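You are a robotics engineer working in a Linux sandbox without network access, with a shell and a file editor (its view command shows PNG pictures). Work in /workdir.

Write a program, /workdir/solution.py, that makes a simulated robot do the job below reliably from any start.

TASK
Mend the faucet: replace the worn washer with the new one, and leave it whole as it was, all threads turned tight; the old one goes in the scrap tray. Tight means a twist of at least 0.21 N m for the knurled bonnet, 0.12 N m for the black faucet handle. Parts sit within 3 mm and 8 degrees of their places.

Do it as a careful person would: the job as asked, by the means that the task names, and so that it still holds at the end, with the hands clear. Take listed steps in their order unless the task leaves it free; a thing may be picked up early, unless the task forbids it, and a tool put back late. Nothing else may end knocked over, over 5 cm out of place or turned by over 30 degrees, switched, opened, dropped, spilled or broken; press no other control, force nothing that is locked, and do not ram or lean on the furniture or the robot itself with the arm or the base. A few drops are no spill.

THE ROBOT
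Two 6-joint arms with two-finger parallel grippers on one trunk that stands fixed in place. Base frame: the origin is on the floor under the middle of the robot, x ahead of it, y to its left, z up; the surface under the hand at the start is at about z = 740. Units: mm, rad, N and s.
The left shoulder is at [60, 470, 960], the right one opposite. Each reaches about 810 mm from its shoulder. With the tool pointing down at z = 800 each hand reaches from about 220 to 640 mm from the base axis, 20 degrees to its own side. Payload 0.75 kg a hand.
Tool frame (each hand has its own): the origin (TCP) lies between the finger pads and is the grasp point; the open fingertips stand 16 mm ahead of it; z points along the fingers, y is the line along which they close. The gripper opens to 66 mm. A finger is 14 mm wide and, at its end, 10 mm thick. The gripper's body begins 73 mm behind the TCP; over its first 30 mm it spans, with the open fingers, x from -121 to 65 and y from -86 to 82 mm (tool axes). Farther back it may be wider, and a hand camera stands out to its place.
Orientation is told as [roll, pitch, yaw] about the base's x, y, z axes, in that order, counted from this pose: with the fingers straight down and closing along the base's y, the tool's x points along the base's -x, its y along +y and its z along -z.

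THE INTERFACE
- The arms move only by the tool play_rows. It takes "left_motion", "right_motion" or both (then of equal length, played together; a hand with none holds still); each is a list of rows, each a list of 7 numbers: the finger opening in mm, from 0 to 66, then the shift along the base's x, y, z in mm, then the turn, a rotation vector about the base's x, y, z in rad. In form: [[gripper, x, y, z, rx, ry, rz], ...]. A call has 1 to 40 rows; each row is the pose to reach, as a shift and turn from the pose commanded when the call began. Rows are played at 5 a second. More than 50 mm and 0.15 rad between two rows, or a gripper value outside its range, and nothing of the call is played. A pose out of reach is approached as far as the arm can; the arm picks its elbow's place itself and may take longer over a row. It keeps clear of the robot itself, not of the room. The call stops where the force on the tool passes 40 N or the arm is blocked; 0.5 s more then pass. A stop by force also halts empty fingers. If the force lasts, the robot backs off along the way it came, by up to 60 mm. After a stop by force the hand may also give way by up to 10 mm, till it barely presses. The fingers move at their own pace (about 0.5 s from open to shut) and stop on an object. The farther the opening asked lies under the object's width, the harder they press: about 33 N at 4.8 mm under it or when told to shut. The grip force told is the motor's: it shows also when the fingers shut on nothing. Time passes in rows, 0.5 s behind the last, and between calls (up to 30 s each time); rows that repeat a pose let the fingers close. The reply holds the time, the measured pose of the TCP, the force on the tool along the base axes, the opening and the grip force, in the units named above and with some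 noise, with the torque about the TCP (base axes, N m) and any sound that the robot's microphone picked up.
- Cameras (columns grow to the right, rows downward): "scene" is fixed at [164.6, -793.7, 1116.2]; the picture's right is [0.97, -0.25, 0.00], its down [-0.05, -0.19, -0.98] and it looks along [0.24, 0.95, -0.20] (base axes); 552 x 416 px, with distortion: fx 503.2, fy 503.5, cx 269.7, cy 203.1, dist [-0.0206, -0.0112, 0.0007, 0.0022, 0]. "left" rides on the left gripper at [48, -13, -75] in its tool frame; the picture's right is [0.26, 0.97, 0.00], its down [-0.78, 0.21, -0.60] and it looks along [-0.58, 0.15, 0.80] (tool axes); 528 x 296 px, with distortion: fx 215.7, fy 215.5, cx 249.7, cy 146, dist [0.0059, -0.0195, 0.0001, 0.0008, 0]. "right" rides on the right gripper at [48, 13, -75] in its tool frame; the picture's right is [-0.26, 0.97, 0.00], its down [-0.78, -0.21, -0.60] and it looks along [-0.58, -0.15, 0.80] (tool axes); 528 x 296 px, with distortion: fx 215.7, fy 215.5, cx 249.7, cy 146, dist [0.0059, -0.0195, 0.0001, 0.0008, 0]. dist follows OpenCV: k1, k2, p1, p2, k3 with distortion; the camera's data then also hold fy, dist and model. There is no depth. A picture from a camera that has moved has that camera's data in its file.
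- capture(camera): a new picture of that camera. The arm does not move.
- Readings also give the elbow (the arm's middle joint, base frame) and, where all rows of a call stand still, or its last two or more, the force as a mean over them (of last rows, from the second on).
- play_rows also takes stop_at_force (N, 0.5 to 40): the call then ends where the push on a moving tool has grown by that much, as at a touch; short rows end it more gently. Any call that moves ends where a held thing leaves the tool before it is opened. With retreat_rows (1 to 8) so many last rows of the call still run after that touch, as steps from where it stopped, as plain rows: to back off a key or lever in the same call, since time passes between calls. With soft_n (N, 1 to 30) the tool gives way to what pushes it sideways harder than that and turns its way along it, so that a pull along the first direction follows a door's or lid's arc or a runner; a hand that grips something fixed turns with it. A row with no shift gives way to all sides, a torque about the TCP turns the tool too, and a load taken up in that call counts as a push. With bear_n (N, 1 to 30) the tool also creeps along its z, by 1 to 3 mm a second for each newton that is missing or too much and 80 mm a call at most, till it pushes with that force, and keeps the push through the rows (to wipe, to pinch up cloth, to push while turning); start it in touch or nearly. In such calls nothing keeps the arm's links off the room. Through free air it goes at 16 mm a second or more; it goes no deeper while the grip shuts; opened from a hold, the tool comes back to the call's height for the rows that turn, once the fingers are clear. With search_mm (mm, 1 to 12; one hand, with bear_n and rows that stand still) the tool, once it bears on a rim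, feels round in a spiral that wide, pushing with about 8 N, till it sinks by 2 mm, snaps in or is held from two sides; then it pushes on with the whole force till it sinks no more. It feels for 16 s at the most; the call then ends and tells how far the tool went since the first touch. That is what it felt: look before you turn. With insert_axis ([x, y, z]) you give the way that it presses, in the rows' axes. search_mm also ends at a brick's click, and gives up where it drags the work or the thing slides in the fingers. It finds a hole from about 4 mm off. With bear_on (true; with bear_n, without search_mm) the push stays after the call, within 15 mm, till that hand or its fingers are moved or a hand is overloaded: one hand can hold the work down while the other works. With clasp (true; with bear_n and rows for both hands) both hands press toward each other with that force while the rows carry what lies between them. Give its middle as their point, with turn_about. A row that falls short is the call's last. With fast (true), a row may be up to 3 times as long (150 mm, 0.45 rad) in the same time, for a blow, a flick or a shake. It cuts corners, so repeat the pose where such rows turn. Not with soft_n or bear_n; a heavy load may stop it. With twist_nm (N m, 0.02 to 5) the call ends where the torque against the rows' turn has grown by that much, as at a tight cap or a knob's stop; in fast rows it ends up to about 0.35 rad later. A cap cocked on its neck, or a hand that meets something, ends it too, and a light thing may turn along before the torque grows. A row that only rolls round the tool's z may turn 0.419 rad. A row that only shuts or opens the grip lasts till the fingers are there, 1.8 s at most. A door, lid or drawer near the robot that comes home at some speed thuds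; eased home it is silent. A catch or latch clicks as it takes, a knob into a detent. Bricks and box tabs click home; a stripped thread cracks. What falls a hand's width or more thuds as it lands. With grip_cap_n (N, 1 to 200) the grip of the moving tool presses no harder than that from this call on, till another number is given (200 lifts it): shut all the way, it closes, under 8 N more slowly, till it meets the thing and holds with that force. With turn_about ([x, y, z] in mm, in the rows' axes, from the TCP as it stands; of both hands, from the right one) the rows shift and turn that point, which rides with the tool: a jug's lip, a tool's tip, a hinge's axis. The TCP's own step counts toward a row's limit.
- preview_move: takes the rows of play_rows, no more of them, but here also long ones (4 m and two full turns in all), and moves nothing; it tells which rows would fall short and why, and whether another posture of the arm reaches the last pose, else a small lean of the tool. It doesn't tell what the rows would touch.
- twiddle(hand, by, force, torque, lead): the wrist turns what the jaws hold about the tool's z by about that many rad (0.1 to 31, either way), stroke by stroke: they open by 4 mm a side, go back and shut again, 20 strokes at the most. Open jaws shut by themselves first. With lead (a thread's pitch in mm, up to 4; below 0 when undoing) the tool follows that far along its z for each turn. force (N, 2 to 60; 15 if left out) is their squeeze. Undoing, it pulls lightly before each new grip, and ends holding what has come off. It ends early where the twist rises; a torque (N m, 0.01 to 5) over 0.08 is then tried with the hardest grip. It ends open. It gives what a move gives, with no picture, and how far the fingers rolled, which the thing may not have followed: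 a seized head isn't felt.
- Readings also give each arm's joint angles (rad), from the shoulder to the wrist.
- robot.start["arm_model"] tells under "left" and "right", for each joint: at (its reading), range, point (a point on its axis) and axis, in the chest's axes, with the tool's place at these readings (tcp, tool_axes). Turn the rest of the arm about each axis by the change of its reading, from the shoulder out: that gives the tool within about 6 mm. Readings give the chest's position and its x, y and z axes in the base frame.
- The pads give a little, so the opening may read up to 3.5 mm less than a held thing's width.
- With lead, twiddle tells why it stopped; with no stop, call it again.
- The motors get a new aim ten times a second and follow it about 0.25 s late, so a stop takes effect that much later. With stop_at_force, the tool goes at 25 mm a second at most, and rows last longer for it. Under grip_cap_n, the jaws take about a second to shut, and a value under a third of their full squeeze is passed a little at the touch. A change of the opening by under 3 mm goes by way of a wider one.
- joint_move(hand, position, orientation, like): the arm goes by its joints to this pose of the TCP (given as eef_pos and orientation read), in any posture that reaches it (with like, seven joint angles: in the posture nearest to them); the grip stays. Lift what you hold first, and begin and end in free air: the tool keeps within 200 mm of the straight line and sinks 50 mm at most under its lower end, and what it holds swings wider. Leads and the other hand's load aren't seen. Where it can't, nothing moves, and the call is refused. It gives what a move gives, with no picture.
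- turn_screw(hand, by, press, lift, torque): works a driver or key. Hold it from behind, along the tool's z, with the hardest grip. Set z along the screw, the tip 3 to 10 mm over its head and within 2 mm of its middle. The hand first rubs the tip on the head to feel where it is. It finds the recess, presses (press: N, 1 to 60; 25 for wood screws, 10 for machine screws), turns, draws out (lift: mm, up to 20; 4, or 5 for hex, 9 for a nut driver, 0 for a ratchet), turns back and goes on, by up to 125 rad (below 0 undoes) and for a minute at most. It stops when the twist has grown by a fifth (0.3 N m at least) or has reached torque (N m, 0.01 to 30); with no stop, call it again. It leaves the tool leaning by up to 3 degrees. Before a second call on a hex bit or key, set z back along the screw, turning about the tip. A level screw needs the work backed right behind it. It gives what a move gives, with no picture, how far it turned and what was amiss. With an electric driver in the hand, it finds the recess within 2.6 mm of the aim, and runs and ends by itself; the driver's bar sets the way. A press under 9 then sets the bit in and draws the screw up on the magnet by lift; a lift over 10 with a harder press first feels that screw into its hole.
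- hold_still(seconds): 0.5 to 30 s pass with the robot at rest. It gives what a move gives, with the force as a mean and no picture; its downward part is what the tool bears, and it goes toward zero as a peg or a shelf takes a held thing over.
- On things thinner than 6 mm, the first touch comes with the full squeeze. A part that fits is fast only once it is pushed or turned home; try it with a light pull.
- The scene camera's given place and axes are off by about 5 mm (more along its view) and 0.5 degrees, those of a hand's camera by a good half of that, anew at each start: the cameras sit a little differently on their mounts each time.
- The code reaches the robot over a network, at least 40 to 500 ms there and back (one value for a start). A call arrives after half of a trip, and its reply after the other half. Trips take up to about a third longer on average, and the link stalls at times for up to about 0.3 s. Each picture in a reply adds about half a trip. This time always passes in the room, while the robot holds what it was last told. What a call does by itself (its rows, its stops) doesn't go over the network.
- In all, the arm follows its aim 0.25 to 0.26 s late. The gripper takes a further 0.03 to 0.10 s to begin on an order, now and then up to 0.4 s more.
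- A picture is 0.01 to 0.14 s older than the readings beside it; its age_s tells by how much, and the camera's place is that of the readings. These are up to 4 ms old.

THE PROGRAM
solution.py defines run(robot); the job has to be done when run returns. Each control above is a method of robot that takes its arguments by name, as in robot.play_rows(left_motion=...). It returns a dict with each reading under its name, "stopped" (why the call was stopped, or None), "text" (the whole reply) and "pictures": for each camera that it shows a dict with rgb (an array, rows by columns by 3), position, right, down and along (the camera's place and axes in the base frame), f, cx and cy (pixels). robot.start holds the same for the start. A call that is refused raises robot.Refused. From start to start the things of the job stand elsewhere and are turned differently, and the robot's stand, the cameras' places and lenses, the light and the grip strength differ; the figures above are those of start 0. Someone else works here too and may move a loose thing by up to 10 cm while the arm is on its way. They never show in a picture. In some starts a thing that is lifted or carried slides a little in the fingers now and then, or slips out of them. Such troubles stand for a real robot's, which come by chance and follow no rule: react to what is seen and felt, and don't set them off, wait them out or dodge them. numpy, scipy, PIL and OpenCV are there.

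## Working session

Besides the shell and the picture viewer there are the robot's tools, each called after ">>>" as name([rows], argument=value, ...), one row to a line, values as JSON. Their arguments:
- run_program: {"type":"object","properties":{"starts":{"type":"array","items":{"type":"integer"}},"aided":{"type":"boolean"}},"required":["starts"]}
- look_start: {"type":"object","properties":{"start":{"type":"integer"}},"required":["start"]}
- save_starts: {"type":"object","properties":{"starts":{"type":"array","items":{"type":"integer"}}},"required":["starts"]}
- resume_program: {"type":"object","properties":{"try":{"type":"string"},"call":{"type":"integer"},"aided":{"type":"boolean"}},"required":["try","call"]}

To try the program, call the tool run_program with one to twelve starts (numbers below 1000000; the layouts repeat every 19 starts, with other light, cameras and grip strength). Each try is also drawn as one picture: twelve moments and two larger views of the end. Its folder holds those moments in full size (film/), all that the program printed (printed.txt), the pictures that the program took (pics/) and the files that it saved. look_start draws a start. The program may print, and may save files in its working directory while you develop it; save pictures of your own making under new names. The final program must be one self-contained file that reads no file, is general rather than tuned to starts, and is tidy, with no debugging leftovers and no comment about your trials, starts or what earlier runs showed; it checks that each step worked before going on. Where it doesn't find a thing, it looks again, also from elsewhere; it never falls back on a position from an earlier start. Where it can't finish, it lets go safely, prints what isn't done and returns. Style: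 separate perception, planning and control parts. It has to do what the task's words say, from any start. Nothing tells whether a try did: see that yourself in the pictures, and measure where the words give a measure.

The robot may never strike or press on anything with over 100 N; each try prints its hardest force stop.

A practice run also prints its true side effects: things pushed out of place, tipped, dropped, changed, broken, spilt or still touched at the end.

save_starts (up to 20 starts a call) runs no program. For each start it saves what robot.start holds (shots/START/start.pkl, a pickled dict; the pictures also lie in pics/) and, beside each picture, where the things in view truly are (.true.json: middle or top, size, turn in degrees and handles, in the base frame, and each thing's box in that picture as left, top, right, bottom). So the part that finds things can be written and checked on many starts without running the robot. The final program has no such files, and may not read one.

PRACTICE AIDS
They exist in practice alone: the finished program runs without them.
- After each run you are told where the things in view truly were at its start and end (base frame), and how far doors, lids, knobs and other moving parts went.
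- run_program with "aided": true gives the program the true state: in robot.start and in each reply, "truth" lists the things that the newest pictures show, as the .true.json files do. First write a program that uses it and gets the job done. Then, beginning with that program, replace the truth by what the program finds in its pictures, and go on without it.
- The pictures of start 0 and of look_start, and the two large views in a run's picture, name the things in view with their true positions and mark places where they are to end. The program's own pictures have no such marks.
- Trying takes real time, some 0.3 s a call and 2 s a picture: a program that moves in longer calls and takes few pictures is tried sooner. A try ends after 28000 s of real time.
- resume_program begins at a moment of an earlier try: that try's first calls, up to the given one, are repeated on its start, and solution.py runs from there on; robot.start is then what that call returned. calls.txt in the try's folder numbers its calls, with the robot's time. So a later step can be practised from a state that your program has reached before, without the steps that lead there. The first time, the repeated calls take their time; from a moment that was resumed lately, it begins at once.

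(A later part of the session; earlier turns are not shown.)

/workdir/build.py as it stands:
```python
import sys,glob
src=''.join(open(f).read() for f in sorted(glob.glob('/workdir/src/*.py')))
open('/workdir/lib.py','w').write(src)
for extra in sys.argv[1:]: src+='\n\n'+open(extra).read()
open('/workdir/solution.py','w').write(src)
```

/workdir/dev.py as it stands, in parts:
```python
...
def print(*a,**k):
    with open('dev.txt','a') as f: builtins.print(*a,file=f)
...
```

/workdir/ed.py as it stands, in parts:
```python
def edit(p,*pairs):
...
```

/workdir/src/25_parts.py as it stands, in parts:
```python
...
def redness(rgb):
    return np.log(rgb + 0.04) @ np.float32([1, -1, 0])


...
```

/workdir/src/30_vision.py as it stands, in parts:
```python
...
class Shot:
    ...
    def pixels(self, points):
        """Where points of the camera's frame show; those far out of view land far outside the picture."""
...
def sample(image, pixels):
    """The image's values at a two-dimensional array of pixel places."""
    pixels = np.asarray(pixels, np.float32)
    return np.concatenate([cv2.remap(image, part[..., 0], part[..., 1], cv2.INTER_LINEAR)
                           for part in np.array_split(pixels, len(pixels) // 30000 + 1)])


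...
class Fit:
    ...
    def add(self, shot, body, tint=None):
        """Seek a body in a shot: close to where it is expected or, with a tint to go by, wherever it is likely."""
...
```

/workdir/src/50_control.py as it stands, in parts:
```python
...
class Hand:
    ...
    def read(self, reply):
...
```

```bash
cd /workdir; cat src/60_planning.py src/40_finding.py; cat x8.py; cat x6.py; cat f.sh
```

```text
# =====================================================================================
# Planning
# =====================================================================================

PICK_SLACK, STEM_SLACK = 24.0, 14.0  # how much wider than a part the fingers open on the table, and on the faucet


def gripper_boxes(opening):
    """Boxes round the gripper in the tool's frame, as pairs of a low and a high corner."""
    half = opening / 2
    finger = np.array([[(-7, half, -20), (8, half + 10, 16)], [(-13, half, -50), (30, half + 20, -20)],
                       [(-15, half, -73), (38, half + 50, -50)]])
    body = [[(-40, -86, -105), (40, 86, -73)],  # the fingers' rail
            [(30, -32, -102), (66, 32, -66)],  # the camera
            [(-125, -28, -142), (-30, 28, -75)],  # the bracket
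            [(-45, -45, -150), (45, 45, -105)], [(-50, -50, -260), (50, 50, -150)]]  # the wrist
    return np.concatenate([finger, np.sort(finger * [1, -1, 1], axis=1), body])


class Room:
    """What stands in the hands' way: the table, the faucet, the loose things, the leaflet, and the robot's beam."""

    def __init__(self, faucet):
        self.faucet, self.things = faucet, {}

    def bodies(self, without=()):
        return [self.faucet] + [body for kind, body in self.things.items() if kind not in without]

    def on_stem(self, height):
        """The place on the stem's axis at this height over the table."""
        return self.faucet.pose.out(height * Z)

    def hides(self, eye, place, without=()):
        return any(solid.hides(body.pose.into(eye), body.pose.into([place]))[0]
                   for body in self.bodies(without) for solid in body.solids)

    def gauge(self, opening, load=None, without=(), low=False):
        """A function that tells how near the gripper and its load come to anything; if low, they may touch the table."""
        points = np.concatenate([body.surface for body in self.bodies(without)])
        boxes = gripper_boxes(opening)
        if load:
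            boxes = np.concatenate([boxes, [[load.surface.min(0), load.surface.max(0)]]])
        corners = np.array([(x, y, z) for pair in boxes for x in pair[:, 0] for y in pair[:, 1] for z in pair[:, 2]])
        above_fingers = corners[:, 2] < -60
        middles, halves = boxes.mean(1)[:, None], np.diff(boxes, axis=1) / 2

        def clearance(pose):
            beyond = np.maximum(np.abs(pose.into(points) - middles) - halves, 0)
            places = pose.out(corners)
            ahead, aside, up = self.faucet.pose.into(places).T
            trunk = np.maximum(places[:, 0] - TRUNK_FRONT, places[:, 2] - TRUNK_TOP)
            leaflet = np.maximum(LEAFLET_NEAREST + 0.33 * up - 0.12 * np.abs(aside) - ahead, up - LEAFLET_HEIGHT)
            table = up[above_fingers] - 15 if low else up
            return min(np.sqrt((beyond ** 2).sum(-1).min()), leaflet.min(), trunk.min(), table.min())

        return clearance


def swing(start, goal, pace=0.05):
    """The joint angles, row by row, of a move that turns all joints evenly."""
    count = int(np.abs((goal - start) * [1, 1, 1, 0.6, 0.6, 0.45]).max() / pace) + 1
    return [start + (goal - start) * (k + 1) / count for k in range(count)]


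def route(arm, start, goal, clearance, margin):
    """A path of joint angles from start to goal that keeps margin from everything, as far as its ends do."""
    ends = [arm.true_pose(start), arm.true_pose(goal)]
    gaps = [min(margin, clearance(end)) - 1.5 for end in ends]

    def clear(a, b):
        return all(clearance(pose) >= min(gap + 0.2 * length(pose.p - end.p) for gap, end in zip(gaps, ends)) or
                   clearance(pose) >= margin for pose in map(arm.true_pose, swing(a, b, 0.015)))

    def stopovers(end, seed):
        shifts = [up * Z + back * way for up in (0, 40, 90, 160, 240) for back in (0, 60, 130)
                  for way in (arm.inward(end.p), unit(end.R[:, 0] * [1, 1, 0]))]
        found = (arm.angles_for(end.shifted(shift), seed) for shift in np.unique(np.round(shifts), axis=0))
        return [angles for angles in found if angles is not None and clear(seed, angles)]

    if clear(start, goal):
        return swing(start, goal)
    firsts, seconds = stopovers(ends[0], start), stopovers(ends[1], goal)
    ways = [(start, first, second, goal) for first in firsts for second in seconds]
    for way in sorted(ways, key=lambda way: np.abs(np.diff(way, axis=0)[:, :3]).sum()):
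        if clear(way[1], way[2]):
            return swing(way[0], way[1]) + swing(way[1], way[2]) + swing(way[2], way[3])
    if margin > 8:
        return route(arm, start, goal, clearance, 0.7 * margin)
    raise Trouble("there is no free way for the hand")


def viewpoint(arm, target, distance, yaw, lean=0.0, roll=0.0, raised=0.15):
    """The tool's pose at which its camera has target at this distance, raised so far above the picture's middle."""
    axes = tool_pose((0, 0, 0), yaw, lean).R @ turn(roll * X)
    sight = arm.mount.out(distance * unit(np.array([0, -raised, 1])))
    return Pose(target - axes @ sight, axes)


def views(arm, room, kind, target, distance, clearance, leans=(0, -0.2, 0.2, 0.4, 0.6, 0.8)):
    """Poses, the best first and each from another side, from which a hand's camera sees a thing at target."""
    sides = []
    for factor, lean, side in product((1, 1.3, 1.7), leans, (0, 0.6, -0.6, 1.2, -1.2)):
        pose = viewpoint(arm, target, factor * distance, arm.bearing(target) + side, lean, raised=0.3)
        if side not in sides and arm.angles_for(pose) is not None and clearance(pose) > 25:
            if not room.hides((pose @ arm.mount).p, target + 25 * Z, without=[kind]):
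                sides.append(side)
                yield pose


YAWS = np.array([0, 1, -1, 2, -2, 3, -3, 4, -4, 5, -5, 6, -6]) * 0.4  # turns of the tool from the arm's bearing
AWKWARD = 0.6  # the cost of a grasp beyond which a part is better brought to another place first


def grasp_pose(part, pose, yaw, lean):
    """Where the tool grips a part that stands at pose, with the fingertips no lower than its foot."""
    tool = tool_pose(pose.p, yaw, lean)
    tool = tool.shifted((part.foot - part.grip) * tool.R[:, 2])
    lowest = tool.p[2] - FINGERTIP * np.cos(lean) - 6 * abs(np.sin(lean))
    return tool.shifted(max(0, pose.p[2] - part.foot - lowest) * Z)


def hover_pose(part, grasp):
    """The pose behind a grasp from which the part is in plain sight, with the fingers clear over it."""
    return grasp.shifted(-max(40, part.height - part.grip + FINGERTIP + 20) * grasp.R[:, 2])


def holding_pose(load, place, yaw):
    """The tool's pose at which its load stands upright with its origin at place."""
    axes = tool_pose(place, yaw).R
    axis = axes @ load.pose.R[:, 2]
    axes = turn(unit(np.cross(axis, Z)) * np.arccos(np.clip(axis[2], -1, 1))) @ axes
    return Pose(place - axes @ load.pose.p, axes)


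def cheapest(arm, options, clearance, least=6.0):
    """Of (cost, poses, choice) options that the arm can take, the (cost, choice) that is best; nearness costs too."""
    best = (np.inf, None)
    for cost, poses, choice in sorted(options, key=lambda option: option[0]):
        if cost >= best[0]:
            break
        if max(map(arm.stretch, poses)) < -4 and (gap := min(map(clearance, poses))) > least:
            cost += 0.02 * max(0, 22 - gap)
            if cost < best[0] and all(arm.angles_for(pose) is not None for pose in poses):
                best = (cost, choice)
    return best


def plan_grasp(arm, room, part, pose):
    """The cost of the best grasp of a part that stands at pose, and its yaw and lean."""
    options = []
    for side, lean in product(YAWS, (0, 0.1, -0.1, 0.2, -0.2, 0.3, -0.3, 0.4, 0.5, 0.6)):
        grasp = grasp_pose(part, pose, arm.bearing(pose.p) + side, lean)
        options.append((abs(lean) + 0.05 * abs(side), (grasp, hover_pose(part, grasp)), (arm.bearing(pose.p) + side, lean)))
    return cheapest(arm, options, room.gauge(part.width + PICK_SLACK, without=[part], low=True))


def plan_setting(arm, room, part, load, place):
    """The yaw with which the tool best sets its load down at a place."""
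    options = []
    for side in YAWS:
        pose = holding_pose(load, place + part.foot * Z, arm.bearing(place) + side)
        options.append((0.05 * abs(side), (pose.shifted(-12 * Z), pose.shifted(50 * Z)), arm.bearing(place) + side))
    return cheapest(arm, options, room.gauge(part.width + PICK_SLACK, without=[part], low=True))[1]


def within_reach(arm, pose, pivot):
    """A pose, leant about a pivot by as little as keeps the arm from standing straight."""
    lean = turn(np.clip((arm.stretch(pose) + 9) / 190, 0, 0.1) * np.cross(Z, arm.inward(pose.p)))
    return Pose(pivot + lean @ (pose.p - pivot), lean @ pose.R)


def gate_pose(arm, room, pose, load):
    """The pose over this one at which fingers and load clear the stem's top, and amply so if the arm reaches."""
    lowest = pose.out(load.surface)[:, 2].min() if load else pose.p[2] - FINGERTIP
    gates = [pose.shifted((room.on_stem(STEM_TOP + gap)[2] - lowest) * Z) for gap in ((18, 14, 10, 8) if load else (5,))]
    return within_reach(arm, next((gate for gate in gates if arm.stretch(gate) < -10), gates[-1]), room.on_stem(STEM_TOP))


def beside(arm, gate):
    """The pose from which a gate is entered, and to which it is left: a little higher, and nearer to the shoulder."""
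    return gate.shifted(55 * arm.inward(gate.p) + 14 * Z)


def plan_insertion(arm, room, part, load):
    """The yaw with which the tool best slips its load over the stem."""
    options = []
    for side in YAWS:
        yaw = arm.bearing(room.faucet.pose.p) + side
        pose = holding_pose(load, room.on_stem(STEM_TOP + part.foot), yaw)
        gate = gate_pose(arm, room, pose, load)
        options.append((0.05 * abs(side) + 0.01 * max(0, arm.stretch(pose) + 28), (gate, beside(arm, gate)), yaw))
    return cheapest(arm, options, room.gauge(part.width + STEM_SLACK))[1]


def plan_drop(arm, room, load):
    """The tool's pose at which its load is low in the tray, as near to the tray's middle as can be."""
    tray, options = room.things[TRAY].pose, []
    for x, y, height, side, lean in product((0, 14, -14, 28, -28), (0, 16, -16), (14, 26), YAWS, (0, 0.2, -0.2, 0.4, -0.4, 0.6, 0.8)):
        place = tray.out((x, y, height + 8 * abs(lean)))
        pose = tool_pose(place, arm.bearing(place) + side, lean)
        pose = pose.shifted(-pose.R @ load.pose.p)
        cost = 0.015 * np.hypot(x, y) + 0.03 * height + 0.5 * abs(lean) + 0.05 * abs(side)
        options.append((cost, (pose, pose.shifted(50 * Z)), pose))
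    return cheapest(arm, options, room.gauge(WORN_WASHER.width + STEM_SLACK, low=True))[1]


def parking_places(arm, taker, room, part, load=None):
    """Places on the table where an arm can stand a part and the taker get it again; the roomiest first, and well apart."""
    faucet = room.faucet.pose
    places = faucet.out([(x, y, 0) for x in range(-175, 1, 10) for y in range(-250, 251, 10)])
    gaps = np.full(len(places), 90.0)
    for kind, body in [(None, room.faucet), *room.things.items()]:
        gap = np.linalg.norm(places[:, None, :2] - body.surface[::3, :2], axis=2).min(1)
        gaps = np.minimum(gaps, gap + (15 if kind in (TRAY, BONNET) else 0))
    reach, takers_reach = (np.linalg.norm((places - each.shoulder)[:, :2], axis=1) for each in (arm, taker))
    for_handing_over = (np.abs(places[:, 1]) < 90) | (reach > 550)
    costs = 0.1 * np.linalg.norm(places - faucet.p, axis=1) + 0.5 * np.maximum(takers_reach - 550, 0) - gaps
    costs += 40 * for_handing_over if arm is taker else np.maximum(reach - 550, 0)
    fit = (gaps > 50) & (reach < 590) & (takers_reach < 660) & (places[:, 0] > TRUNK_FRONT + 80)
    load = load or Body(part.solids, Pose((part.grip - part.foot) * Z, TOOL_DOWN), held=True)
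    tried, offered = [], []
    for place in places[fit][np.argsort(costs[fit])]:
        if all(length(place - other) > 18 for other in tried) and all(length(place - other) > 40 for other in offered):
            tried.append(place)
            if plan_setting(arm, room, part, load, place) is not None:
                if plan_grasp(taker, room, part, upright(place + part.foot * Z))[0] < AWKWARD:
                    offered.append(place)
                    yield place
# =====================================================================================
# Perception: finding things
# =====================================================================================

FAUCET_SCORE = 0.33  # the least edge score at which the faucet counts as seen
THING_MERIT = 1.05  # the least sum of edge score and support at which a loose thing does


def grid(middle, radius, step):
    """Level places in a square round a middle."""
    steps = np.arange(-radius + step / 2, radius, step)
    return middle + np.stack(np.meshgrid(steps, steps, [0.0]), -1).reshape(-1, 3)


def slide(shot, field, body, shifts, among=()):
    """The edge scores of a body's outline under each of some shifts, and where the outline then shows."""
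    points, normals, looks = (part[::len(part) // 100 + 1] for part in shot.outline(body, among))
    if len(points) < 6:
        return np.zeros(len(shifts)), np.zeros((len(shifts), 1, 2))
    relation = shot.relation(body)
    pixels = shot.pixels(np.float32(relation.out(points) + (shifts @ body.pose.R @ relation.R.T)[:, None]))
    return edge_scores(field, pixels, normals, looks), pixels


def search(shot, level, mask, solids, rests, middle, radius, blur):
    """Slide a shape over a level square, in each rest; (score, pose) of where it fits the shot, the best first."""
    field, camera, found = gradients([level], blur, mask), shot.camera, []
    tile = 2 * radius / np.ceil(2 * radius / (0.25 * length(camera.p - middle)))
    for centre in grid(middle, radius, tile):
        if not shot.inside(shot.pixels(camera.into(centre)), -30):
            continue
        shifts = grid(np.zeros(3), tile / 2, 1.2 * blur * length(camera.p - centre) / shot.focus[0])
        for rest in rests:
            scores, pixels = slide(shot, field, Body(solids, rest.shifted(centre)), shifts)
            in_sight = sample(np.float32(~mask), pixels[None, scores.argmax()]).mean()
            found.append((float(scores.max() / max(in_sight, 0.6)), rest.shifted(centre + shifts[scores.argmax()])))
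    return sorted(found, key=lambda trial: -trial[0])


def spot_faucet(shot):
    """The whole faucet, roughly, wherever it stands on the table before the robot; None if it is not seen."""
    rests = [upright((0, 0, 0), yaw) for yaw in (-0.3, 0, 0.3)]
    found = search(shot, brightness(shot.smooth), shot.mask(shot.bodies), WHOLE_FAUCET, rests,
                   np.array([430, 0, TABLE_Z]), 300, 1.6)
    if found and found[0][0] > FAUCET_SCORE:
        return Body(WHOLE_FAUCET, found[0][1], (20, 20, 5, 0, 0, 0.1))


def wood_level(shot, level, faucet):
    """A tint's level on the bare table."""
    pixels, seen = shot.visible(grid(faucet.out((-40, 0, 0)), 180, 15))
    return np.median(sample(level, pixels[None, seen]) if seen.sum() > 20 else level)


def has_colour(shot, kind, pose, faucet):
    pixels, seen = shot.visible(pose.out(kind.patch))
    levels = ((tint(shot.smooth), limits) for tint, limits in kind.colour.items())
    return seen.mean() > 0.3 and all(low < np.median(sample(level, pixels[None, seen])) - wood_level(shot, level, faucet) < high
                                     for level, (low, high) in levels)


def spot(shot, kind, faucet, middle, radius):
    """A thing of this kind on the table round middle, apart from the shot's bodies; None if none is seen."""
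    level, look = kind.tint(shot.smooth), kind.face[0].look
    wood = wood_level(shot, level, faucet)
    level = np.minimum(level, wood + 0.2) if look == DARK else np.maximum(level, wood - 0.2)
    middle = np.r_[middle[:2], faucet.p[2]]
    size = np.ptp(Body(kind.solids, Pose()).surface[:, 0]) * shot.focus[0] / length(shot.camera.p - middle)
    found = search(shot, level, shot.mask(shot.bodies, 2), kind.face, kind.rests, middle, radius, np.clip(size / 18, 1.1, 3))
    likely = ((score, pose) for score, pose in found
              if score > 0.3 and np.all(np.prod(faucet.into(pose.p)[:2] - WORKPLACE, axis=0) < 0)
              and has_colour(shot, kind, pose, faucet))
    trials = [(THING_MERIT, None)]
    for score, pose in islice(likely, 6):
        body = Body(kind.solids, pose, (10, 10, 1.2, 0, 0, 0.1))
        fit = Fit([body])
        fit.add(shot, body)
        trials.append((score + fit.support(body), body))
    return max(trials, key=lambda trial: trial[0])[1]


def holds_scrap(shot, tray):
    """Whether something of a washer's size lies on the red floor of the tray."""
    pixels, seen = shot.visible(tray.out([(x, y, 8) for x in range(-46, 47, 2) for y in range(-34, 35, 2)]))
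    redness = sample(redness(shot.smooth), pixels[None])[0][seen]
    return seen.mean() > 0.5 and (redness < 0.55 * np.median(redness)).sum() > 25


def is_over_tray(shot, faucet, place):
    """Whether the shot shows only the tray's red round a place."""
    pixels, seen = shot.visible(place + 20 * circle(20, 2))
    level = redness(shot.smooth)
    return seen.mean() > 0.3 and np.mean(sample(level, pixels[None, seen]) > wood_level(shot, level, faucet) + 0.25) > 0.9


def is_bare(shot, faucet, place, radius, least_seen):
    """Whether the shot shows nothing but wood within radius of a place, and at least a share of that."""
    places = grid(place, radius, 3.0)
    pixels, seen = shot.visible(places[np.linalg.norm(places - place, axis=1) < radius])
    odd = np.zeros(len(seen), bool)
    for tint, limit in ((redness, 0.09), (greyness, 0.33), (brightness, -0.9)):
        level = cv2.GaussianBlur(tint(shot.smooth), (0, 0), 1.0)
        odd |= (sample(level, pixels[None])[0] - wood_level(shot, level, faucet)) / limit > 1
    return seen.mean() >= least_seen and odd[seen].sum() < 0.04 * len(seen)


def place_camera(wide, narrow):
    """Learn roughly where a hand's camera sits, from what changes in its picture as the fingers close in."""
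    change = np.abs(np.log(wide.smooth + 0.04) - np.log(narrow.smooth + 0.04)).max(2, keepdims=True)
    rgb = np.repeat(np.interp(change, (0.2, 0.9), (200, 50)), 3, axis=2)
    shot = Shot({**narrow.picture, "rgb": rgb}, [], narrow.arm, narrow.angles, narrow.opening)
    Fit([shot.arm]).add(shot, shot.fingers, brightness)


def spot_held(shot, part, guess):
    """How a part sits in the fingers, which centre it but let it slide and pivot; None if it is not seen there."""
    def fitted(pose, spread):
        body = Body(part.solids, pose, spread, held=True)
        fit = Fit([body])
        fit.add(shot, body)
        return shot.evidence(body), body

    field = gradients([brightness(shot.smooth), 0.7 * greyness(shot.smooth)], 1.0, shot.mask([shot.fingers], 0))
    shifts = np.array([(x, 0, z) for x in np.arange(-10, 10.1, 0.5) for z in range(-10, 13)])
    moved = []
    for pivot in np.arange(-0.5, 0.5, 1.2 / max(part.foot, 17)):
        body = Body(part.solids, guess.nudged(np.r_[0, 0, 0, pivot * Y]), held=True)
        scores = slide(shot, field, body, shifts, [shot.fingers])[0] - (shifts ** 2).sum(1) / 8000 - pivot ** 2 / 20
        moved.append((scores.max(), body.pose.shifted(shifts[scores.argmax()])))
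    evidence, unmoved = fitted(guess, (1, 0.6, 1, 0.015, 0.02, 0))
    trials = [fitted(pose, (2, 1, 2, 0.015, 0.05, 0)) for _, pose in sorted(moved, key=lambda trial: -trial[0])[:6]]
    body = max(trials + [(1.08 * evidence, unmoved)], key=lambda trial: trial[0])[1]
    found, count = shot.support(body)
    return body if found > 0.35 * count else None


def height_over_seat(shot, part, faucet):
    """How far a part on the stem is above its seat; None if it is not seen there."""
    stand = Body(STAND, faucet, (1, 1, 1, 0, 0, 0))
    body = Body(part.solids, faucet @ part.seated, (1, 1, 4, 0, 0, 0))
    shot.bodies = [stand, body, shot.fingers]
    fit = Fit([stand, body])
    fit.add(shot, stand)
    fit.add(shot, body, brightness)
    return body.errors[2] - stand.errors[2] if fit.support(body) > 0.3 else None
_run=run; _persist=persist; BENCH=[None]
def persist(b,step,*things):
    BENCH[0]=b; v=_persist(b,step,*things); ck(b,step.__name__+''.join('_'+t.name for t in things)); return v
for n in 'back_off is_on_stem lay_aside'.split(): setattr(Bench,n,traced(getattr(Bench,n)))
_hp=hover_pose
def hover_pose(part,g):
    if sys._getframe(1).f_code.co_name=='pick': print(' '*DEPTH[0]+'#%d grasp lean %.2f'%(ROBOT[0].n,np.pi-g.tilt))
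    return _hp(part,g)
def run(robot):
    r=Log(robot)
    try: _run(r)
    except Exception: oops()
    r.save(); ck(BENCH[0],'end')
    builtins.print(' | '.join(l.strip() for l in open('dev.txt') if l.startswith(('Trouble','Not done','The faucet')))[:500])
DRILL=[0]
def drill(bench):
    rng=np.random.default_rng(DRILL[0]+bench.robot.n)
    while DRILL[0]<5:
        if WORN_WASHER in bench.mounted: bench.take_off(WORN_WASHER)
        elif not bench.active.load: return
        DRILL[0]+=1; F=bench.room.faucet; e=F.errors.copy(); a=rng.uniform(0,7); off=np.array([np.cos(a),np.sin(a)])*(0,.8,1.3)[DRILL[0]%3]
        print('#%d DRILL'%bench.robot.n,off); F.errors[:2]+=off
        try: bench.put_on()
        finally: F.errors=e
        bench.leave_stem()
STEPS.insert(5,('drill',drill))
_run=run; _persist=persist; BENCH=[None]
def persist(b,step,*things):
    BENCH[0]=b; v=_persist(b,step,*things); ck(b,step.__name__+''.join('_'+t.name for t in things)); return v
for n in 'back_off is_on_stem lay_aside'.split(): setattr(Bench,n,traced(getattr(Bench,n)))
_hp=hover_pose
def hover_pose(part,g):
    if sys._getframe(1).f_code.co_name=='pick': print(' '*DEPTH[0]+'#%d grasp lean %.2f'%(ROBOT[0].n,np.pi-g.tilt))
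    return _hp(part,g)
def run(robot):
    r=Log(robot)
    try: _run(r)
    except Exception: oops()
    r.save(); ck(BENCH[0],'end')
    builtins.print(' | '.join(l.strip() for l in open('dev.txt') if l.startswith(('Trouble','Not done','The faucet')))[:500])
#!/bin/sh
# f.sh RUN from to [width]: compact log
./lg.sh $1 $2 $3 400 | grep -v "stops so far\|plan_grasp.*inf" | sed -E 's/<\[[-0-9. ]+\] t\[-?0\. -?0\.\]> \[/[/; s/ t\[-?0\. -?0\. ?\]//g; s/: the torque grew.*//; s/\| stopped in.*//' | cut -c1-${4:-150}
```

```bash
cd /workdir; cat dev.py; python build.py dev.py x8.py; python -m pyflakes solution.py 2>/dev/null | head; python -c "import solution"
```

```text
import pickle, time, os, sys, traceback
np.set_printoptions(linewidth=200,suppress=True,precision=2)
class Log:
    def __init__(s,robot,base=0):
        s.r=robot; s.log=[]; s.start=robot.start; s.Refused=robot.Refused; s.n=base; s.truth={}; s.add('start',{},robot.start)
    def add(s,name,kw,rep):
        d={k:v for k,v in rep.items() if k!='pictures'}
        d['pictures']={c:dict(p) for c,p in rep.get('pictures',{}).items()}
        tr=rep.get('truth') or []
        for t in (tr['things'] if isinstance(tr,dict) else tr): s.truth[t['name']]=t
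        d['n']=s.n
        s.log.append((name,kw,d))
    def __getattr__(s,name):
        def f(**kw):
            s.n+=1
            rep=getattr(s.r,name)(**kw); s.add(name,kw,rep)
            if name not in('play_rows','capture','joint_move') or rep.get('stopped'): print('--',s.n,name,{k:v for k,v in kw.items() if 'motion' not in k},'stopped=',rep.get('stopped'),'|',said(rep))
            elif said(rep) and name=='play_rows': print('--',s.n,said(rep))
            return rep
        return f
    def save(s): pickle.dump(s.log,open('log.pkl','wb'))
def said(rep):
    return ' / '.join(l for l in rep.get('text','').split('\n') if l.strip() and not l.startswith(('left_','right_','chest','time_s','left joints','right joints')))[:600]
class Pk(pickle.Pickler):
    def persistent_id(s,o):
        if isinstance(o,Log): return 'robot'
        if isinstance(o,Kind): return 'cls:'+next(k for k,v in globals().items() if v is o)
        if isinstance(o,type) and globals().get(o.__name__) is o and o.__module__==Pose.__module__: return 'cls:'+o.__name__
class Un(pickle.Unpickler):
    robot=None
    def persistent_load(s,p): return s.robot if p=='robot' else globals()[p[4:]]
def dumps(o,name):
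    import copyreg
    class P(Pk):
        def reducer_override(s,o):
            if not isinstance(o,(type,Log)) and type(o).__module__==Pose.__module__ and hasattr(o,'__dict__') and type(o).__name__ in globals():
                return copyreg._reconstructor,(type(o),object,None),o.__dict__
            return NotImplemented
    P(open(name,'wb')).dump(o)
def loads(name,robot=None):
    u=Un(open(name,'rb')); u.robot=robot; return u.load()
def state(h,label=''):
    P=h.pose; r=h.reply; s=h.side
    print(label,'#',h.robot.n,'p',P.p,'tilt',np.degrees(P.R[:2,2]),'yaw %.0f'%np.degrees(Pose(R=P.R@TOOL_DOWN).yaw),'w',h.opening,h.squeeze,'F',r[s+'_wrist_force'],r[s+'_torque'],'c',h.bands.centre*1e3,'b',h.bands.band*1e3)
import builtins
def print(*a,**k):
    with open('dev.txt','a') as f: builtins.print(*a,file=f)
def oops(): print(traceback.format_exc()); builtins.print(traceback.format_exc().splitlines()[-1])
def ck(b,name):
    n=b.robot.n; print('CK',name,n)
    dumps(b,'ck_%s.pkl'%name.replace(' ','_'))
DEPTH=[0]
def brief(v):
    if isinstance(v,Kind): return v.name
    if isinstance(v,Hand): return v.side
    if isinstance(v,Body): return ('held' if v.held else 'body')+brief(v.pose)
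    if isinstance(v,Pose): return '<%s t%s>'%(v.p.round(1),np.degrees(v.R[:2,2]).round(1))
    if isinstance(v,(float,np.floating)): return '%.2f'%v
    if isinstance(v,(tuple,list)): return '('+','.join(map(brief,v))+')'
    if isinstance(v,(Shot,Arm,Room,Bench)): return ''
    return str(v)
ROBOT=[None]
def traced(f,extra=None,enter=True):
    def g(*a,**k):
        if isinstance(a[0],Bench): ROBOT[0]=a[0].robot
        n=lambda:getattr(ROBOT[0],'n',0)
        head='%s(%s)'%(f.__name__,' '.join(filter(None,map(brief,a))))
        if enter: print(' '*DEPTH[0]+'#%d'%n(),head)
        DEPTH[0]+=1
        try: v=f(*a,**k)
        except Trouble as e: print(' '*DEPTH[0]+'#%d !!'%n(),f.__name__,e); raise
        finally: DEPTH[0]-=1
        x=extra(v,*a) if extra else ''
        if not enter or v is not None or x: print(' '*DEPTH[0]+'#%d'%n(),head if not enter else ' '+f.__name__,'->',brief(v),x)
        return v
    return g
def hs(h): return 'at%s w%.1f f%.0f F%s'%(brief(h.pose),h.opening,h.squeeze,h.reply[h.side+'_wrist_force'])
LAST={}
_search=search
def search(*a):
    v=_search(*a); LAST['s']=v[0][0] if v else 0; return v
_support=Fit.support
def _sup(s,b):
    LAST['u']=_support(s,b); return LAST['u']
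Fit.support=_sup
for n in 'find_faucet find free_place pick set_down fetch drop_in_tray take_off put_on tighten is_seated leave_stem is_scrapped'.split(): setattr(Bench,n,traced(getattr(Bench,n)))
Bench.calibrate=traced(Bench.calibrate,lambda v,b,h:'%s %s %s sup %.2f'%(b.room.faucet.pose.p,np.degrees(h.arm.errors[:6]),h.arm.errors[6:9],LAST['u']))
Bench.grip_on_stem=traced(Bench.grip_on_stem,lambda v,b,*a:hs(b.main),False)
Bench.comes_free=traced(Bench.comes_free,lambda v,b,*a:hs(b.main),False)
Hand.sink=traced(Hand.sink,lambda v,h,*a:hs(h),False)
Hand.jiggle=traced(Hand.jiggle,lambda v,h,*a:hs(h),False)
_settle=Hand.settle
def settle(h,pose,*a):
    M=[]; om=h.miss
    def miss(p): M.append(om(p)); return M[-1]
    h.miss=miss
    try: _settle(h,pose,*a)
    finally:
        del h.miss
        if len(M)>5: print(' '*DEPTH[0]+'#%d settle'%h.robot.n,np.array(M).round(1),'stretch %.0f'%h.arm.stretch(pose))
Hand.settle=settle
Bench.reconcile=traced(Bench.reconcile,lambda v,b,*a:str(b.room.faucet.pose.p),False)
is_over_tray=traced(is_over_tray,None,False)
_roll=Hand.roll
def roll(h,by,pace=.4,**o):
    w=h.wound; z=h.pose.p[2]; v=_roll(h,by,pace,**o)
    if h.grip==0: print(' '*DEPTH[0]+'#%d roll %.2f went %.2f dz %.1f twist %.2f'%(h.robot.n,by,h.wound-w,h.pose.p[2]-z,h.twist),h.reply['stopped'] or '')
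    else: LAST['free']=h.twist
    return v
Hand.roll=roll
spot=traced(spot,lambda v,*a:'score %.2f'%LAST['s'],False)
spot_held=traced(spot_held,lambda v,*a:'sup %.2f'%LAST['u'],False)
height_over_seat=traced(height_over_seat,lambda v,*a:'sup %.2f'%LAST['u'],False)
is_bare=traced(is_bare,None,False); _gp=grasp_pose; plan_drop=traced(plan_drop,None,False); plan_insertion=traced(plan_insertion,None,False)
```

```bash
cd /workdir; python - <<'E'
from ed import edit
edit('src/40_finding.py',("""    redness = sample(redness(shot.smooth), pixels[None])[0][seen]
    return seen.mean() > 0.5 and (redness < 0.55 * np.median(redness)).sum() > 25""","""    level = sample(redness(shot.smooth), pixels[None])[0][seen]
    return seen.mean() > 0.5 and (level < 0.55 * np.median(level)).sum() > 25"""))
E
cat > lint.py <<'E'
import ast,sys,symtable,builtins
src=open(sys.argv[1] if len(sys.argv)>1 else 'lib.py').read()
top=symtable.symtable(src,'x','exec')
G={s.get_name() for s in top.get_symbols() if s.is_assigned() or s.is_imported() or s.is_namespace()}
used=set()
def walk(t,path):
    for s in t.get_symbols():
        n=s.get_name()
        if s.is_referenced() and (s.is_global() or t is top): used.add(n)
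        if t is not top and s.is_global() and n not in G and not hasattr(builtins,n): print('undefined',path,n)
        if t is not top and t.get_type()=='function' and s.is_local() and n in G: print('shadows',path,n)
        if t is not top and t.get_type()=='function' and s.is_local() and not s.is_referenced() and not s.is_parameter() and n!='_' and not any(n in [x.get_name() for x in c.get_symbols()] for c in t.get_children()): print('unused local',path,n)
    for c in t.get_children(): walk(c,path+'.'+c.get_name())
walk(top,'')
print('unused globals',G-used)
T=ast.parse(src)
attrs={n.attr for n in ast.walk(T) if isinstance(n,ast.Attribute)}
for c in T.body:
    if isinstance(c,ast.ClassDef):
        for f in c.body:
            if isinstance(f,ast.FunctionDef) and f.name not in attrs and not f.name.startswith('__'): print('unused method',c.name,f.name)
defs={f.name for c in ast.walk(T) if isinstance(c,ast.ClassDef) for f in c.body if isinstance(f,ast.FunctionDef)}|{n.attr for n in ast.walk(T) if isinstance(n,ast.Attribute) and isinstance(n.ctx,ast.Store)}|{t.id for c in ast.walk(T) if isinstance(c,ast.ClassDef) for f in c.body if isinstance(f,(ast.Assign,ast.AnnAssign)) for t in ast.walk(f) if isinstance(t,ast.Name)}
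import numpy as np,cv2
ext=set(dir(np))|set(dir(np.ndarray))|set(dir(cv2))|set(dir(np.linalg))|set(dir(list))|set(dir(dict))|set(dir(str))
print('unknown attrs',attrs-defs-ext)
print('long lines',sum(len(l)>120 for l in src.split('\n')),max(map(len,src.split('\n'))),'lines',src.count('\n'))
E
python build.py; python lint.py; cat src/30_vision.py
```

```text
shadows .Arm.seed swing
unused local .gathered k
unused local .Hull.outline facing
shadows .box x
shadows .box y
shadows .box z
shadows .Lathe.outline side
shadows .handle_solids z
shadows .bonnet_solids z
shadows .finger_solids side
shadows .finger_solids y
shadows .finger_solids x
shadows .finger_solids z
shadows .Shot.pixels x
shadows .Shot.pixels y
unused local .Shot.outline eye
shadows .Shot.outline beside
shadows .holds_scrap x
shadows .holds_scrap y
shadows .spot_held x
shadows .spot_held z
shadows .Hand.__init__ side
unused local .Hand.glide start
shadows .Room.gauge x
shadows .Room.gauge y
shadows .Room.gauge z
unused local .route seconds
shadows .views side
shadows .plan_grasp side
shadows .plan_setting side
unused local .gate_pose lowest
shadows .plan_insertion side
shadows .plan_drop x
shadows .plan_drop y
shadows .plan_drop side
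shadows .parking_places x
shadows .parking_places y
shadows .Bench.__init__ side
shadows .Bench.calibrate side
unused globals {'run'}
unused method Pose tilt
unknown attrs {'simplices', 'capture', 'joint_move', 'default_rng', 'play_rows', 'standard_normal', 'neighbors', 'Refused'}
long lines 25 134 lines 1893
# =====================================================================================
# Perception: fitting shapes to pictures
# =====================================================================================

SAMPLE_PX = 3.0  # spacing of the outline points in a picture
EDGE_NOISE_PX = 0.9
RANDOM = np.random.default_rng(0)


class Body:
    """A thing at rest, in the room or (held) in the tool's frame, with its pose and how well that is known."""

    def __init__(self, solids, pose, spread=(0, 0, 0, 0, 0, 0), held=False):
        self.solids, self.guess, self.held = solids, pose, held
        self.spread = np.maximum(np.array(spread, float), 1e-6)
        self.errors = np.zeros(6)

    @property
    def pose(self):
        return self.guess.nudged(self.errors)

    def move(self, motion):
        self.guess, self.errors = motion @ self.pose, np.zeros(6)

    @property
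    def surface(self):
        return self.pose.out(np.concatenate([solid.surface for solid in self.solids]))


def picture_pose(picture):
    axes = np.array([picture["right"], picture["down"], picture["along"]], float).T
    return Pose(picture["position"], nearest_rotation(axes))


class Shot:
    """A picture and the bodies that it may show; errors is the camera's own slack in it."""

    HAND_SLACK = [0.3, 0.3, 0.3, 0.0015, 0.0015, 0.0015]
    FIXED_SLACK = [5.0, 5.0, 5.0, 0.009, 0.009, 0.009]

    def __init__(self, picture, bodies, arm=None, angles=None, opening=None):
        self.picture, self.opening = picture, opening
        self.rgb = np.asarray(picture["rgb"], np.float32) / 255
        self.smooth = cv2.GaussianBlur(self.rgb, (0, 0), 0.7)
        self.size = np.array(self.rgb.shape[1::-1])
        self.focus = np.array([picture["f"], picture.get("fy", picture["f"])])
        self.middle = np.array([picture["cx"], picture["cy"]])
        self.distortion = np.array(picture.get("dist", np.zeros(5)), float)
        self.told = picture_pose(picture)
        self.arm, self.angles = arm, angles
        self.fingers = Body(finger_solids(opening), Pose(), held=True) if arm else None
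        self.bodies = list(bodies) + ([self.fingers] if arm else [])
        self.errors, self.spread = np.zeros(6), np.array(self.HAND_SLACK if arm else self.FIXED_SLACK)
        self.matches = {}

    @property
    def camera(self):
        if self.arm is None:
            return self.told.nudged(self.errors)
        return (self.arm.true_pose(self.angles) @ self.arm.mount).nudged(self.errors)

    def relation(self, body):
        """A body's pose in the camera's frame."""
        return (self.arm.mount if body.held else self.camera).inverse() @ body.pose

    def pixels(self, points):
        """Where points of the camera's frame show; those far out of view land far outside the picture."""
        flat = points[..., :2] / np.maximum(points[..., 2:], 1e-3)
        x, y = np.clip(flat[..., 0], -1.6, 1.6), np.clip(flat[..., 1], -1.6, 1.6)
        k1, k2, p1, p2, k3 = self.distortion
        square = np.minimum(x * x + y * y, 2.6)
        bulge = square * (k1 + square * (k2 + square * k3))
        flat = flat + np.stack([x * bulge + 2 * p1 * x * y + p2 * (square + 2 * x * x),
                                y * bulge + 2 * p2 * x * y + p1 * (square + 2 * y * y)], -1)
        return flat * self.focus + self.middle

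    def inside(self, pixels, margin=2):
        return np.all((pixels >= margin) & (pixels <= self.size - 1 - margin), -1)

    def hidden(self, points, bodies=None, dark_only=False):
        """Which points of the camera's frame lie behind one of the bodies."""
        hidden = np.zeros(len(points), bool)
        for body in self.bodies if bodies is None else bodies:
            relation = self.relation(body)
            eye, local = relation.into(np.zeros(3)), relation.into(points)
            for solid in body.solids:
                if not dark_only or solid.look == DARK or body is self.fingers:
                    hidden |= solid.hides(eye, local)
        return hidden

    def outline(self, body, among=None):
        """The visible outline of a body: points in its frame, outward normals in the picture, and looks."""
        relation = self.relation(body)
        eye = relation.into(np.zeros(3))
        shown = [solid for solid in body.solids if solid.look is not None]
        pieces = [solid.outline(eye, SAMPLE_PX * length(eye - solid.middle) / self.focus[0]) for solid in shown]
        points, tangents, outward = gathered(pieces)
        looks = np.concatenate([np.full(len(piece[0]), solid.look) for piece, solid in zip(pieces, shown)])
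        seen, tangents, outward = relation.out(points), tangents @ relation.R.T, outward @ relation.R.T
        across = unit(np.cross(seen, tangents))
        across *= np.sign((across * outward).sum(1, keepdims=True))
        along = self.pixels(seen + 0.1 * tangents) - self.pixels(seen)
        normals = unit(along[:, ::-1] * [1, -1])
        normals *= np.sign(((self.pixels(seen + 0.1 * across) - self.pixels(seen)) * normals).sum(1, keepdims=True))
        beside = across * 2.0 * seen[:, 2:] / self.focus[0]
        others = [other for other in (self.bodies if among is None else among) if other is not body]
        good = (seen[:, 2] > 5) & ~self.hidden(seen, [body] + others)
        good &= ~self.hidden(0.98 * (seen + beside), others) & ~self.hidden(0.98 * (seen - beside), others)
        good &= (looks != DARK) | ~self.hidden(5 * (seen + beside), [body] + others, dark_only=True)
        return points[good], normals[good], looks[good]

    def match(self, body, reach):
        """Seek the picture's edge within reach pixels of each outline point."""
        points, normals, looks = self.outline(body)
        pixels = self.pixels(self.relation(body).out(points))
        keep = self.inside(pixels, 3)
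        points, normals, looks, pixels = points[keep], normals[keep], looks[keep], pixels[keep]
        if not len(points):
            self.matches[body] = Matches(points, pixels, normals, np.zeros(0))
            return
        steps = np.arange(-reach - 1, reach + 1.01, 0.5)
        line = pixels[:, None] + steps[:, None] * normals[:, None]
        tangents = normals[:, None, ::-1] * [1, -1]
        profile = sum(sample(self.smooth, line + shift * tangents) for shift in (-1, 0, 1)) / 3
        slope, steps = profile[:, 2:] - profile[:, :-2], steps[1:-1]
        strength = np.where(looks[:, None] == EITHER, np.linalg.norm(slope, axis=2),
                            looks[:, None] * slope.sum(2) / np.sqrt(3))
        contrast = strength / (profile[:, 1:-1].mean(2) + 0.04)
        peak = (strength[:, 1:-1] >= strength[:, :-2]) & (strength[:, 1:-1] > strength[:, 2:])
        merit = peak * np.minimum(contrast[:, 1:-1], 0.6) * np.exp(-0.5 * (steps[1:-1] / (0.8 * reach)) ** 2)
        rows, best = np.arange(len(points)), merit.argmax(1) + 1
        before, at, after = (strength[rows, best + k] for k in (-1, 0, 1))
        offset = steps[best] + 0.25 * np.clip((before - after) / np.minimum(before - 2 * at + after, -1e-9), -2, 2)
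        weights = np.clip((contrast[rows, best] - 0.04) / 0.15, 0, 1) * (merit.max(1) > 0)
        self.matches[body] = Matches(points, pixels + offset[:, None] * normals, normals, weights)

    def rates(self, body, points):
        """Where a body's points show, and how they move in the picture with each estimate's errors."""
        camera = self.arm.mount if body.held else self.camera
        places = body.pose.out(points)
        seen = camera.into(places)
        pixels = self.pixels(seen)
        per_mm = np.stack([self.pixels(seen + 0.01 * axis) - pixels for axis in camera.R], -1) / 0.01

        def about(pivot):
            return np.concatenate([per_mm, np.cross((places - pivot)[:, None], per_mm)], -1)

        rates, by_camera = {body: about(body.pose.p)}, -about(camera.p)
        if body.held:
            rates[self.arm] = np.concatenate([np.zeros_like(by_camera), by_camera], -1)
            return pixels, rates
        rates[self] = by_camera
        if self.arm:
            tool, by_joint = self.arm.chain(self.angles + self.arm.errors[:6])
            rates[self.arm] = np.concatenate([-about(tool.p) @ by_joint, by_camera @ np.kron(np.eye(2), tool.R)], -1)
        return pixels, rates

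    def misses(self, body):
        matches = self.matches[body]
        return ((self.pixels(self.relation(body).out(matches.points)) - matches.pixels) * matches.normals).sum(1)

    def support(self, body):
        """How many of a body's outline points lie on an edge, and how many there are."""
        weights = self.matches[body].weights
        return float((weights * (np.abs(self.misses(body)) < 1.0)).sum()), len(weights)

    def evidence(self, body):
        """How much of the picture's edges a body's outline explains; what it covers twice counts once."""
        matches = self.matches[body]
        fits = matches.weights * np.exp(-self.misses(body) ** 2)
        near = np.linalg.norm(matches.pixels[:, None] - matches.pixels, axis=2) / SAMPLE_PX
        return float((fits / np.maximum(1, np.maximum(1 - near, 0).sum(1)) - 0.2).sum())

    def mask(self, bodies, margin=3):
        """Which pixels show one of these bodies, or lie close beside it."""
        mask = np.zeros(self.size[::-1], np.uint8)
        for body in bodies:
            for solid in body.solids:
                points = self.relation(body).out(solid.surface)
                pixels = np.clip(self.pixels(points[points[:, 2] > 2]), -4000, 4000)
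                if len(pixels):
                    cv2.fillConvexPoly(mask, cv2.convexHull(pixels.round().astype(np.int32)), 1)
        return cv2.dilate(mask, np.ones((2 * margin + 1,) * 2, np.uint8)) > 0

    def visible(self, places):
        """Where places in the room show in the picture, and which of them are in sight."""
        seen = self.camera.into(places)
        pixels = self.pixels(seen)
        return pixels, self.inside(pixels) & (seen[:, 2] > 0) & ~self.hidden(seen)


def gradients(levels, blur, mask):
    """The gradients of one or two levels of a picture, capped in strength and left blank under a mask."""
    field = np.concatenate([np.stack(np.gradient(cv2.GaussianBlur(level, (0, 0), blur))[::-1], -1) for level in levels], -1)
    return field / np.maximum(np.linalg.norm(field, axis=-1, keepdims=True), 0.2 / blur) * ~mask[..., None]


class Matches:
    def __init__(self, points, pixels, normals, weights):
        self.points, self.pixels, self.normals, self.weights = points, pixels, normals, weights


def sample(image, pixels):
    """The image's values at a two-dimensional array of pixel places."""
    pixels = np.asarray(pixels, np.float32)
    return np.concatenate([cv2.remap(image, part[..., 0], part[..., 1], cv2.INTER_LINEAR)
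                           for part in np.array_split(pixels, len(pixels) // 30000 + 1)])


def edge_scores(field, pixels, normals, looks):
    """How well each trial's outline points (trials x points x 2) lie on fitting edges, from -1 to 1."""
    across = (sample(field, pixels).reshape(*pixels.shape[:2], -1, 2) * normals[:, None]).sum(-1)
    return np.where(looks == EITHER, 0.6 * (np.linalg.norm(across, axis=-1) - 0.2), looks * across[..., 0]).mean(-1)


class Fit:
    """A least-squares estimate of bodies' poses, and perhaps of an arm's errors, from the edges in shots."""

    def __init__(self, free):
        self.free, self.shots, self.sought = list(free), [], {}

    def slices(self):
        ends = np.cumsum([len(item.errors) for item in self.free + self.shots])
        return {item: slice(end - len(item.errors), end) for item, end in zip(self.free + self.shots, ends)}, ends[-1]

    def jacobian(self, shot, body, points):
        slices, count = self.slices()
        pixels, rates = shot.rates(body, points)
        jacobian = np.zeros((len(points), 2, count))
        for item in rates.keys() & slices.keys():
            jacobian[:, :, slices[item]] = rates[item]
        return pixels, jacobian

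    def equations(self, tolerance):
        items = self.free + self.shots
        stiffness = np.concatenate([item.spread for item in items]) ** -2.0
        matrix, pull = np.diag(stiffness), -stiffness * np.concatenate([item.errors for item in items])
        for shot in self.shots:
            for body, matches in shot.matches.items():
                if body in self.sought[shot] and len(matches.points):
                    pixels, jacobian = self.jacobian(shot, body, matches.points)
                    misses = ((pixels - matches.pixels) * matches.normals).sum(1)
                    rows = np.einsum("ni,nij->nj", matches.normals, jacobian)
                    weights = matches.weights / (1 + (misses / tolerance) ** 2) / EDGE_NOISE_PX ** 2
                    matrix += rows.T @ (rows * weights[:, None])
                    pull -= rows.T @ (misses * weights)
        return matrix, pull

    def apply(self, step):
        for item, part in self.slices()[0].items():
            item.errors = item.errors + step[part]

    def refine(self, shots, reaches=(4, 3, 2, 2)):
        for reach in reaches:
            for shot in shots:
                for body in self.sought[shot]:
                    shot.match(body, reach)
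            for _ in range(2):
                self.apply(np.linalg.solve(*self.equations(0.3 * reach)))

    def snap(self, shot, body, tint, trials=20000):
        """Jump to the likely estimate under which a body's outline lies best on a shot's edges."""
        among = [other for other in shot.bodies if other is not shot.fingers]
        points, normals, looks = (part[::2] for part in shot.outline(body, among))
        pixels, jacobian = self.jacobian(shot, body, points)
        keep = shot.inside(pixels, -40)
        if keep.sum() < 6:
            return
        pixels, jacobian, normals, looks = pixels[keep], jacobian[keep], normals[keep], looks[keep]
        root = np.linalg.cholesky(np.linalg.inv(self.equations(1.0)[0]))
        left, sizes, right = np.linalg.svd((jacobian @ root).reshape(-1, len(root)), full_matrices=False)
        modes = (left[:, :6] * sizes[:6]).T.astype(np.float32)
        spreads = sizes[:6] / np.sqrt(len(pixels))
        if spreads[0] < 1.0:
            return
        mask = shot.mask([shot.fingers] if shot.arm and body is not shot.fingers else [])

        def scores(draws, blur):
            trial = pixels.astype(np.float32) + (draws.astype(np.float32) @ modes).reshape(len(draws), -1, 2)
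            field = gradients([tint(shot.smooth)], blur, mask)
            return edge_scores(field, trial, normals, looks) - 0.002 * (draws ** 2).sum(1)

        draws = 1.4 * RANDOM.standard_normal((int(min(trials, 300 * spreads[0] * spreads[1] + 300)), 6))
        for blur, jitter in ((2.5, 2.0), (1.6, 1.2), (1.2, 0.6)):
            draws = np.repeat(draws[np.argsort(-scores(draws, blur))[:40]], 60, axis=0)
            draws += RANDOM.standard_normal(draws.shape) * np.minimum(jitter / (spreads + 1e-9), 0.5)
        self.apply(root @ right[:6].T @ draws[scores(draws, 1.2).argmax()])

    def add(self, shot, body, tint=None):
        """Seek a body in a shot: close to where it is expected or, with a tint to go by, wherever it is likely."""
        if shot not in self.shots:
            self.shots.append(shot)
            self.sought[shot] = []
        if tint:
            self.snap(shot, body, tint)
        self.sought[shot].append(body)
        self.refine([shot])

    def support(self, body):
        """The share of a body's outline that lies on edges, over all shots."""
        counts = np.array([shot.support(body) for shot in self.shots if body in self.sought[shot]]).sum(0)
        return counts[0] / max(counts[1], 10)

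    def doubt(self, item):
        """The standard deviations of an item's errors."""
        return np.sqrt(np.diag(np.linalg.inv(self.equations(1.0)[0])))[self.slices()[0][item]]
```

```bash
cd /workdir; python build.py dev.py x8.py; python -c "import solution"; cp -r src src_ctx7a
```

```text
(no output)
```

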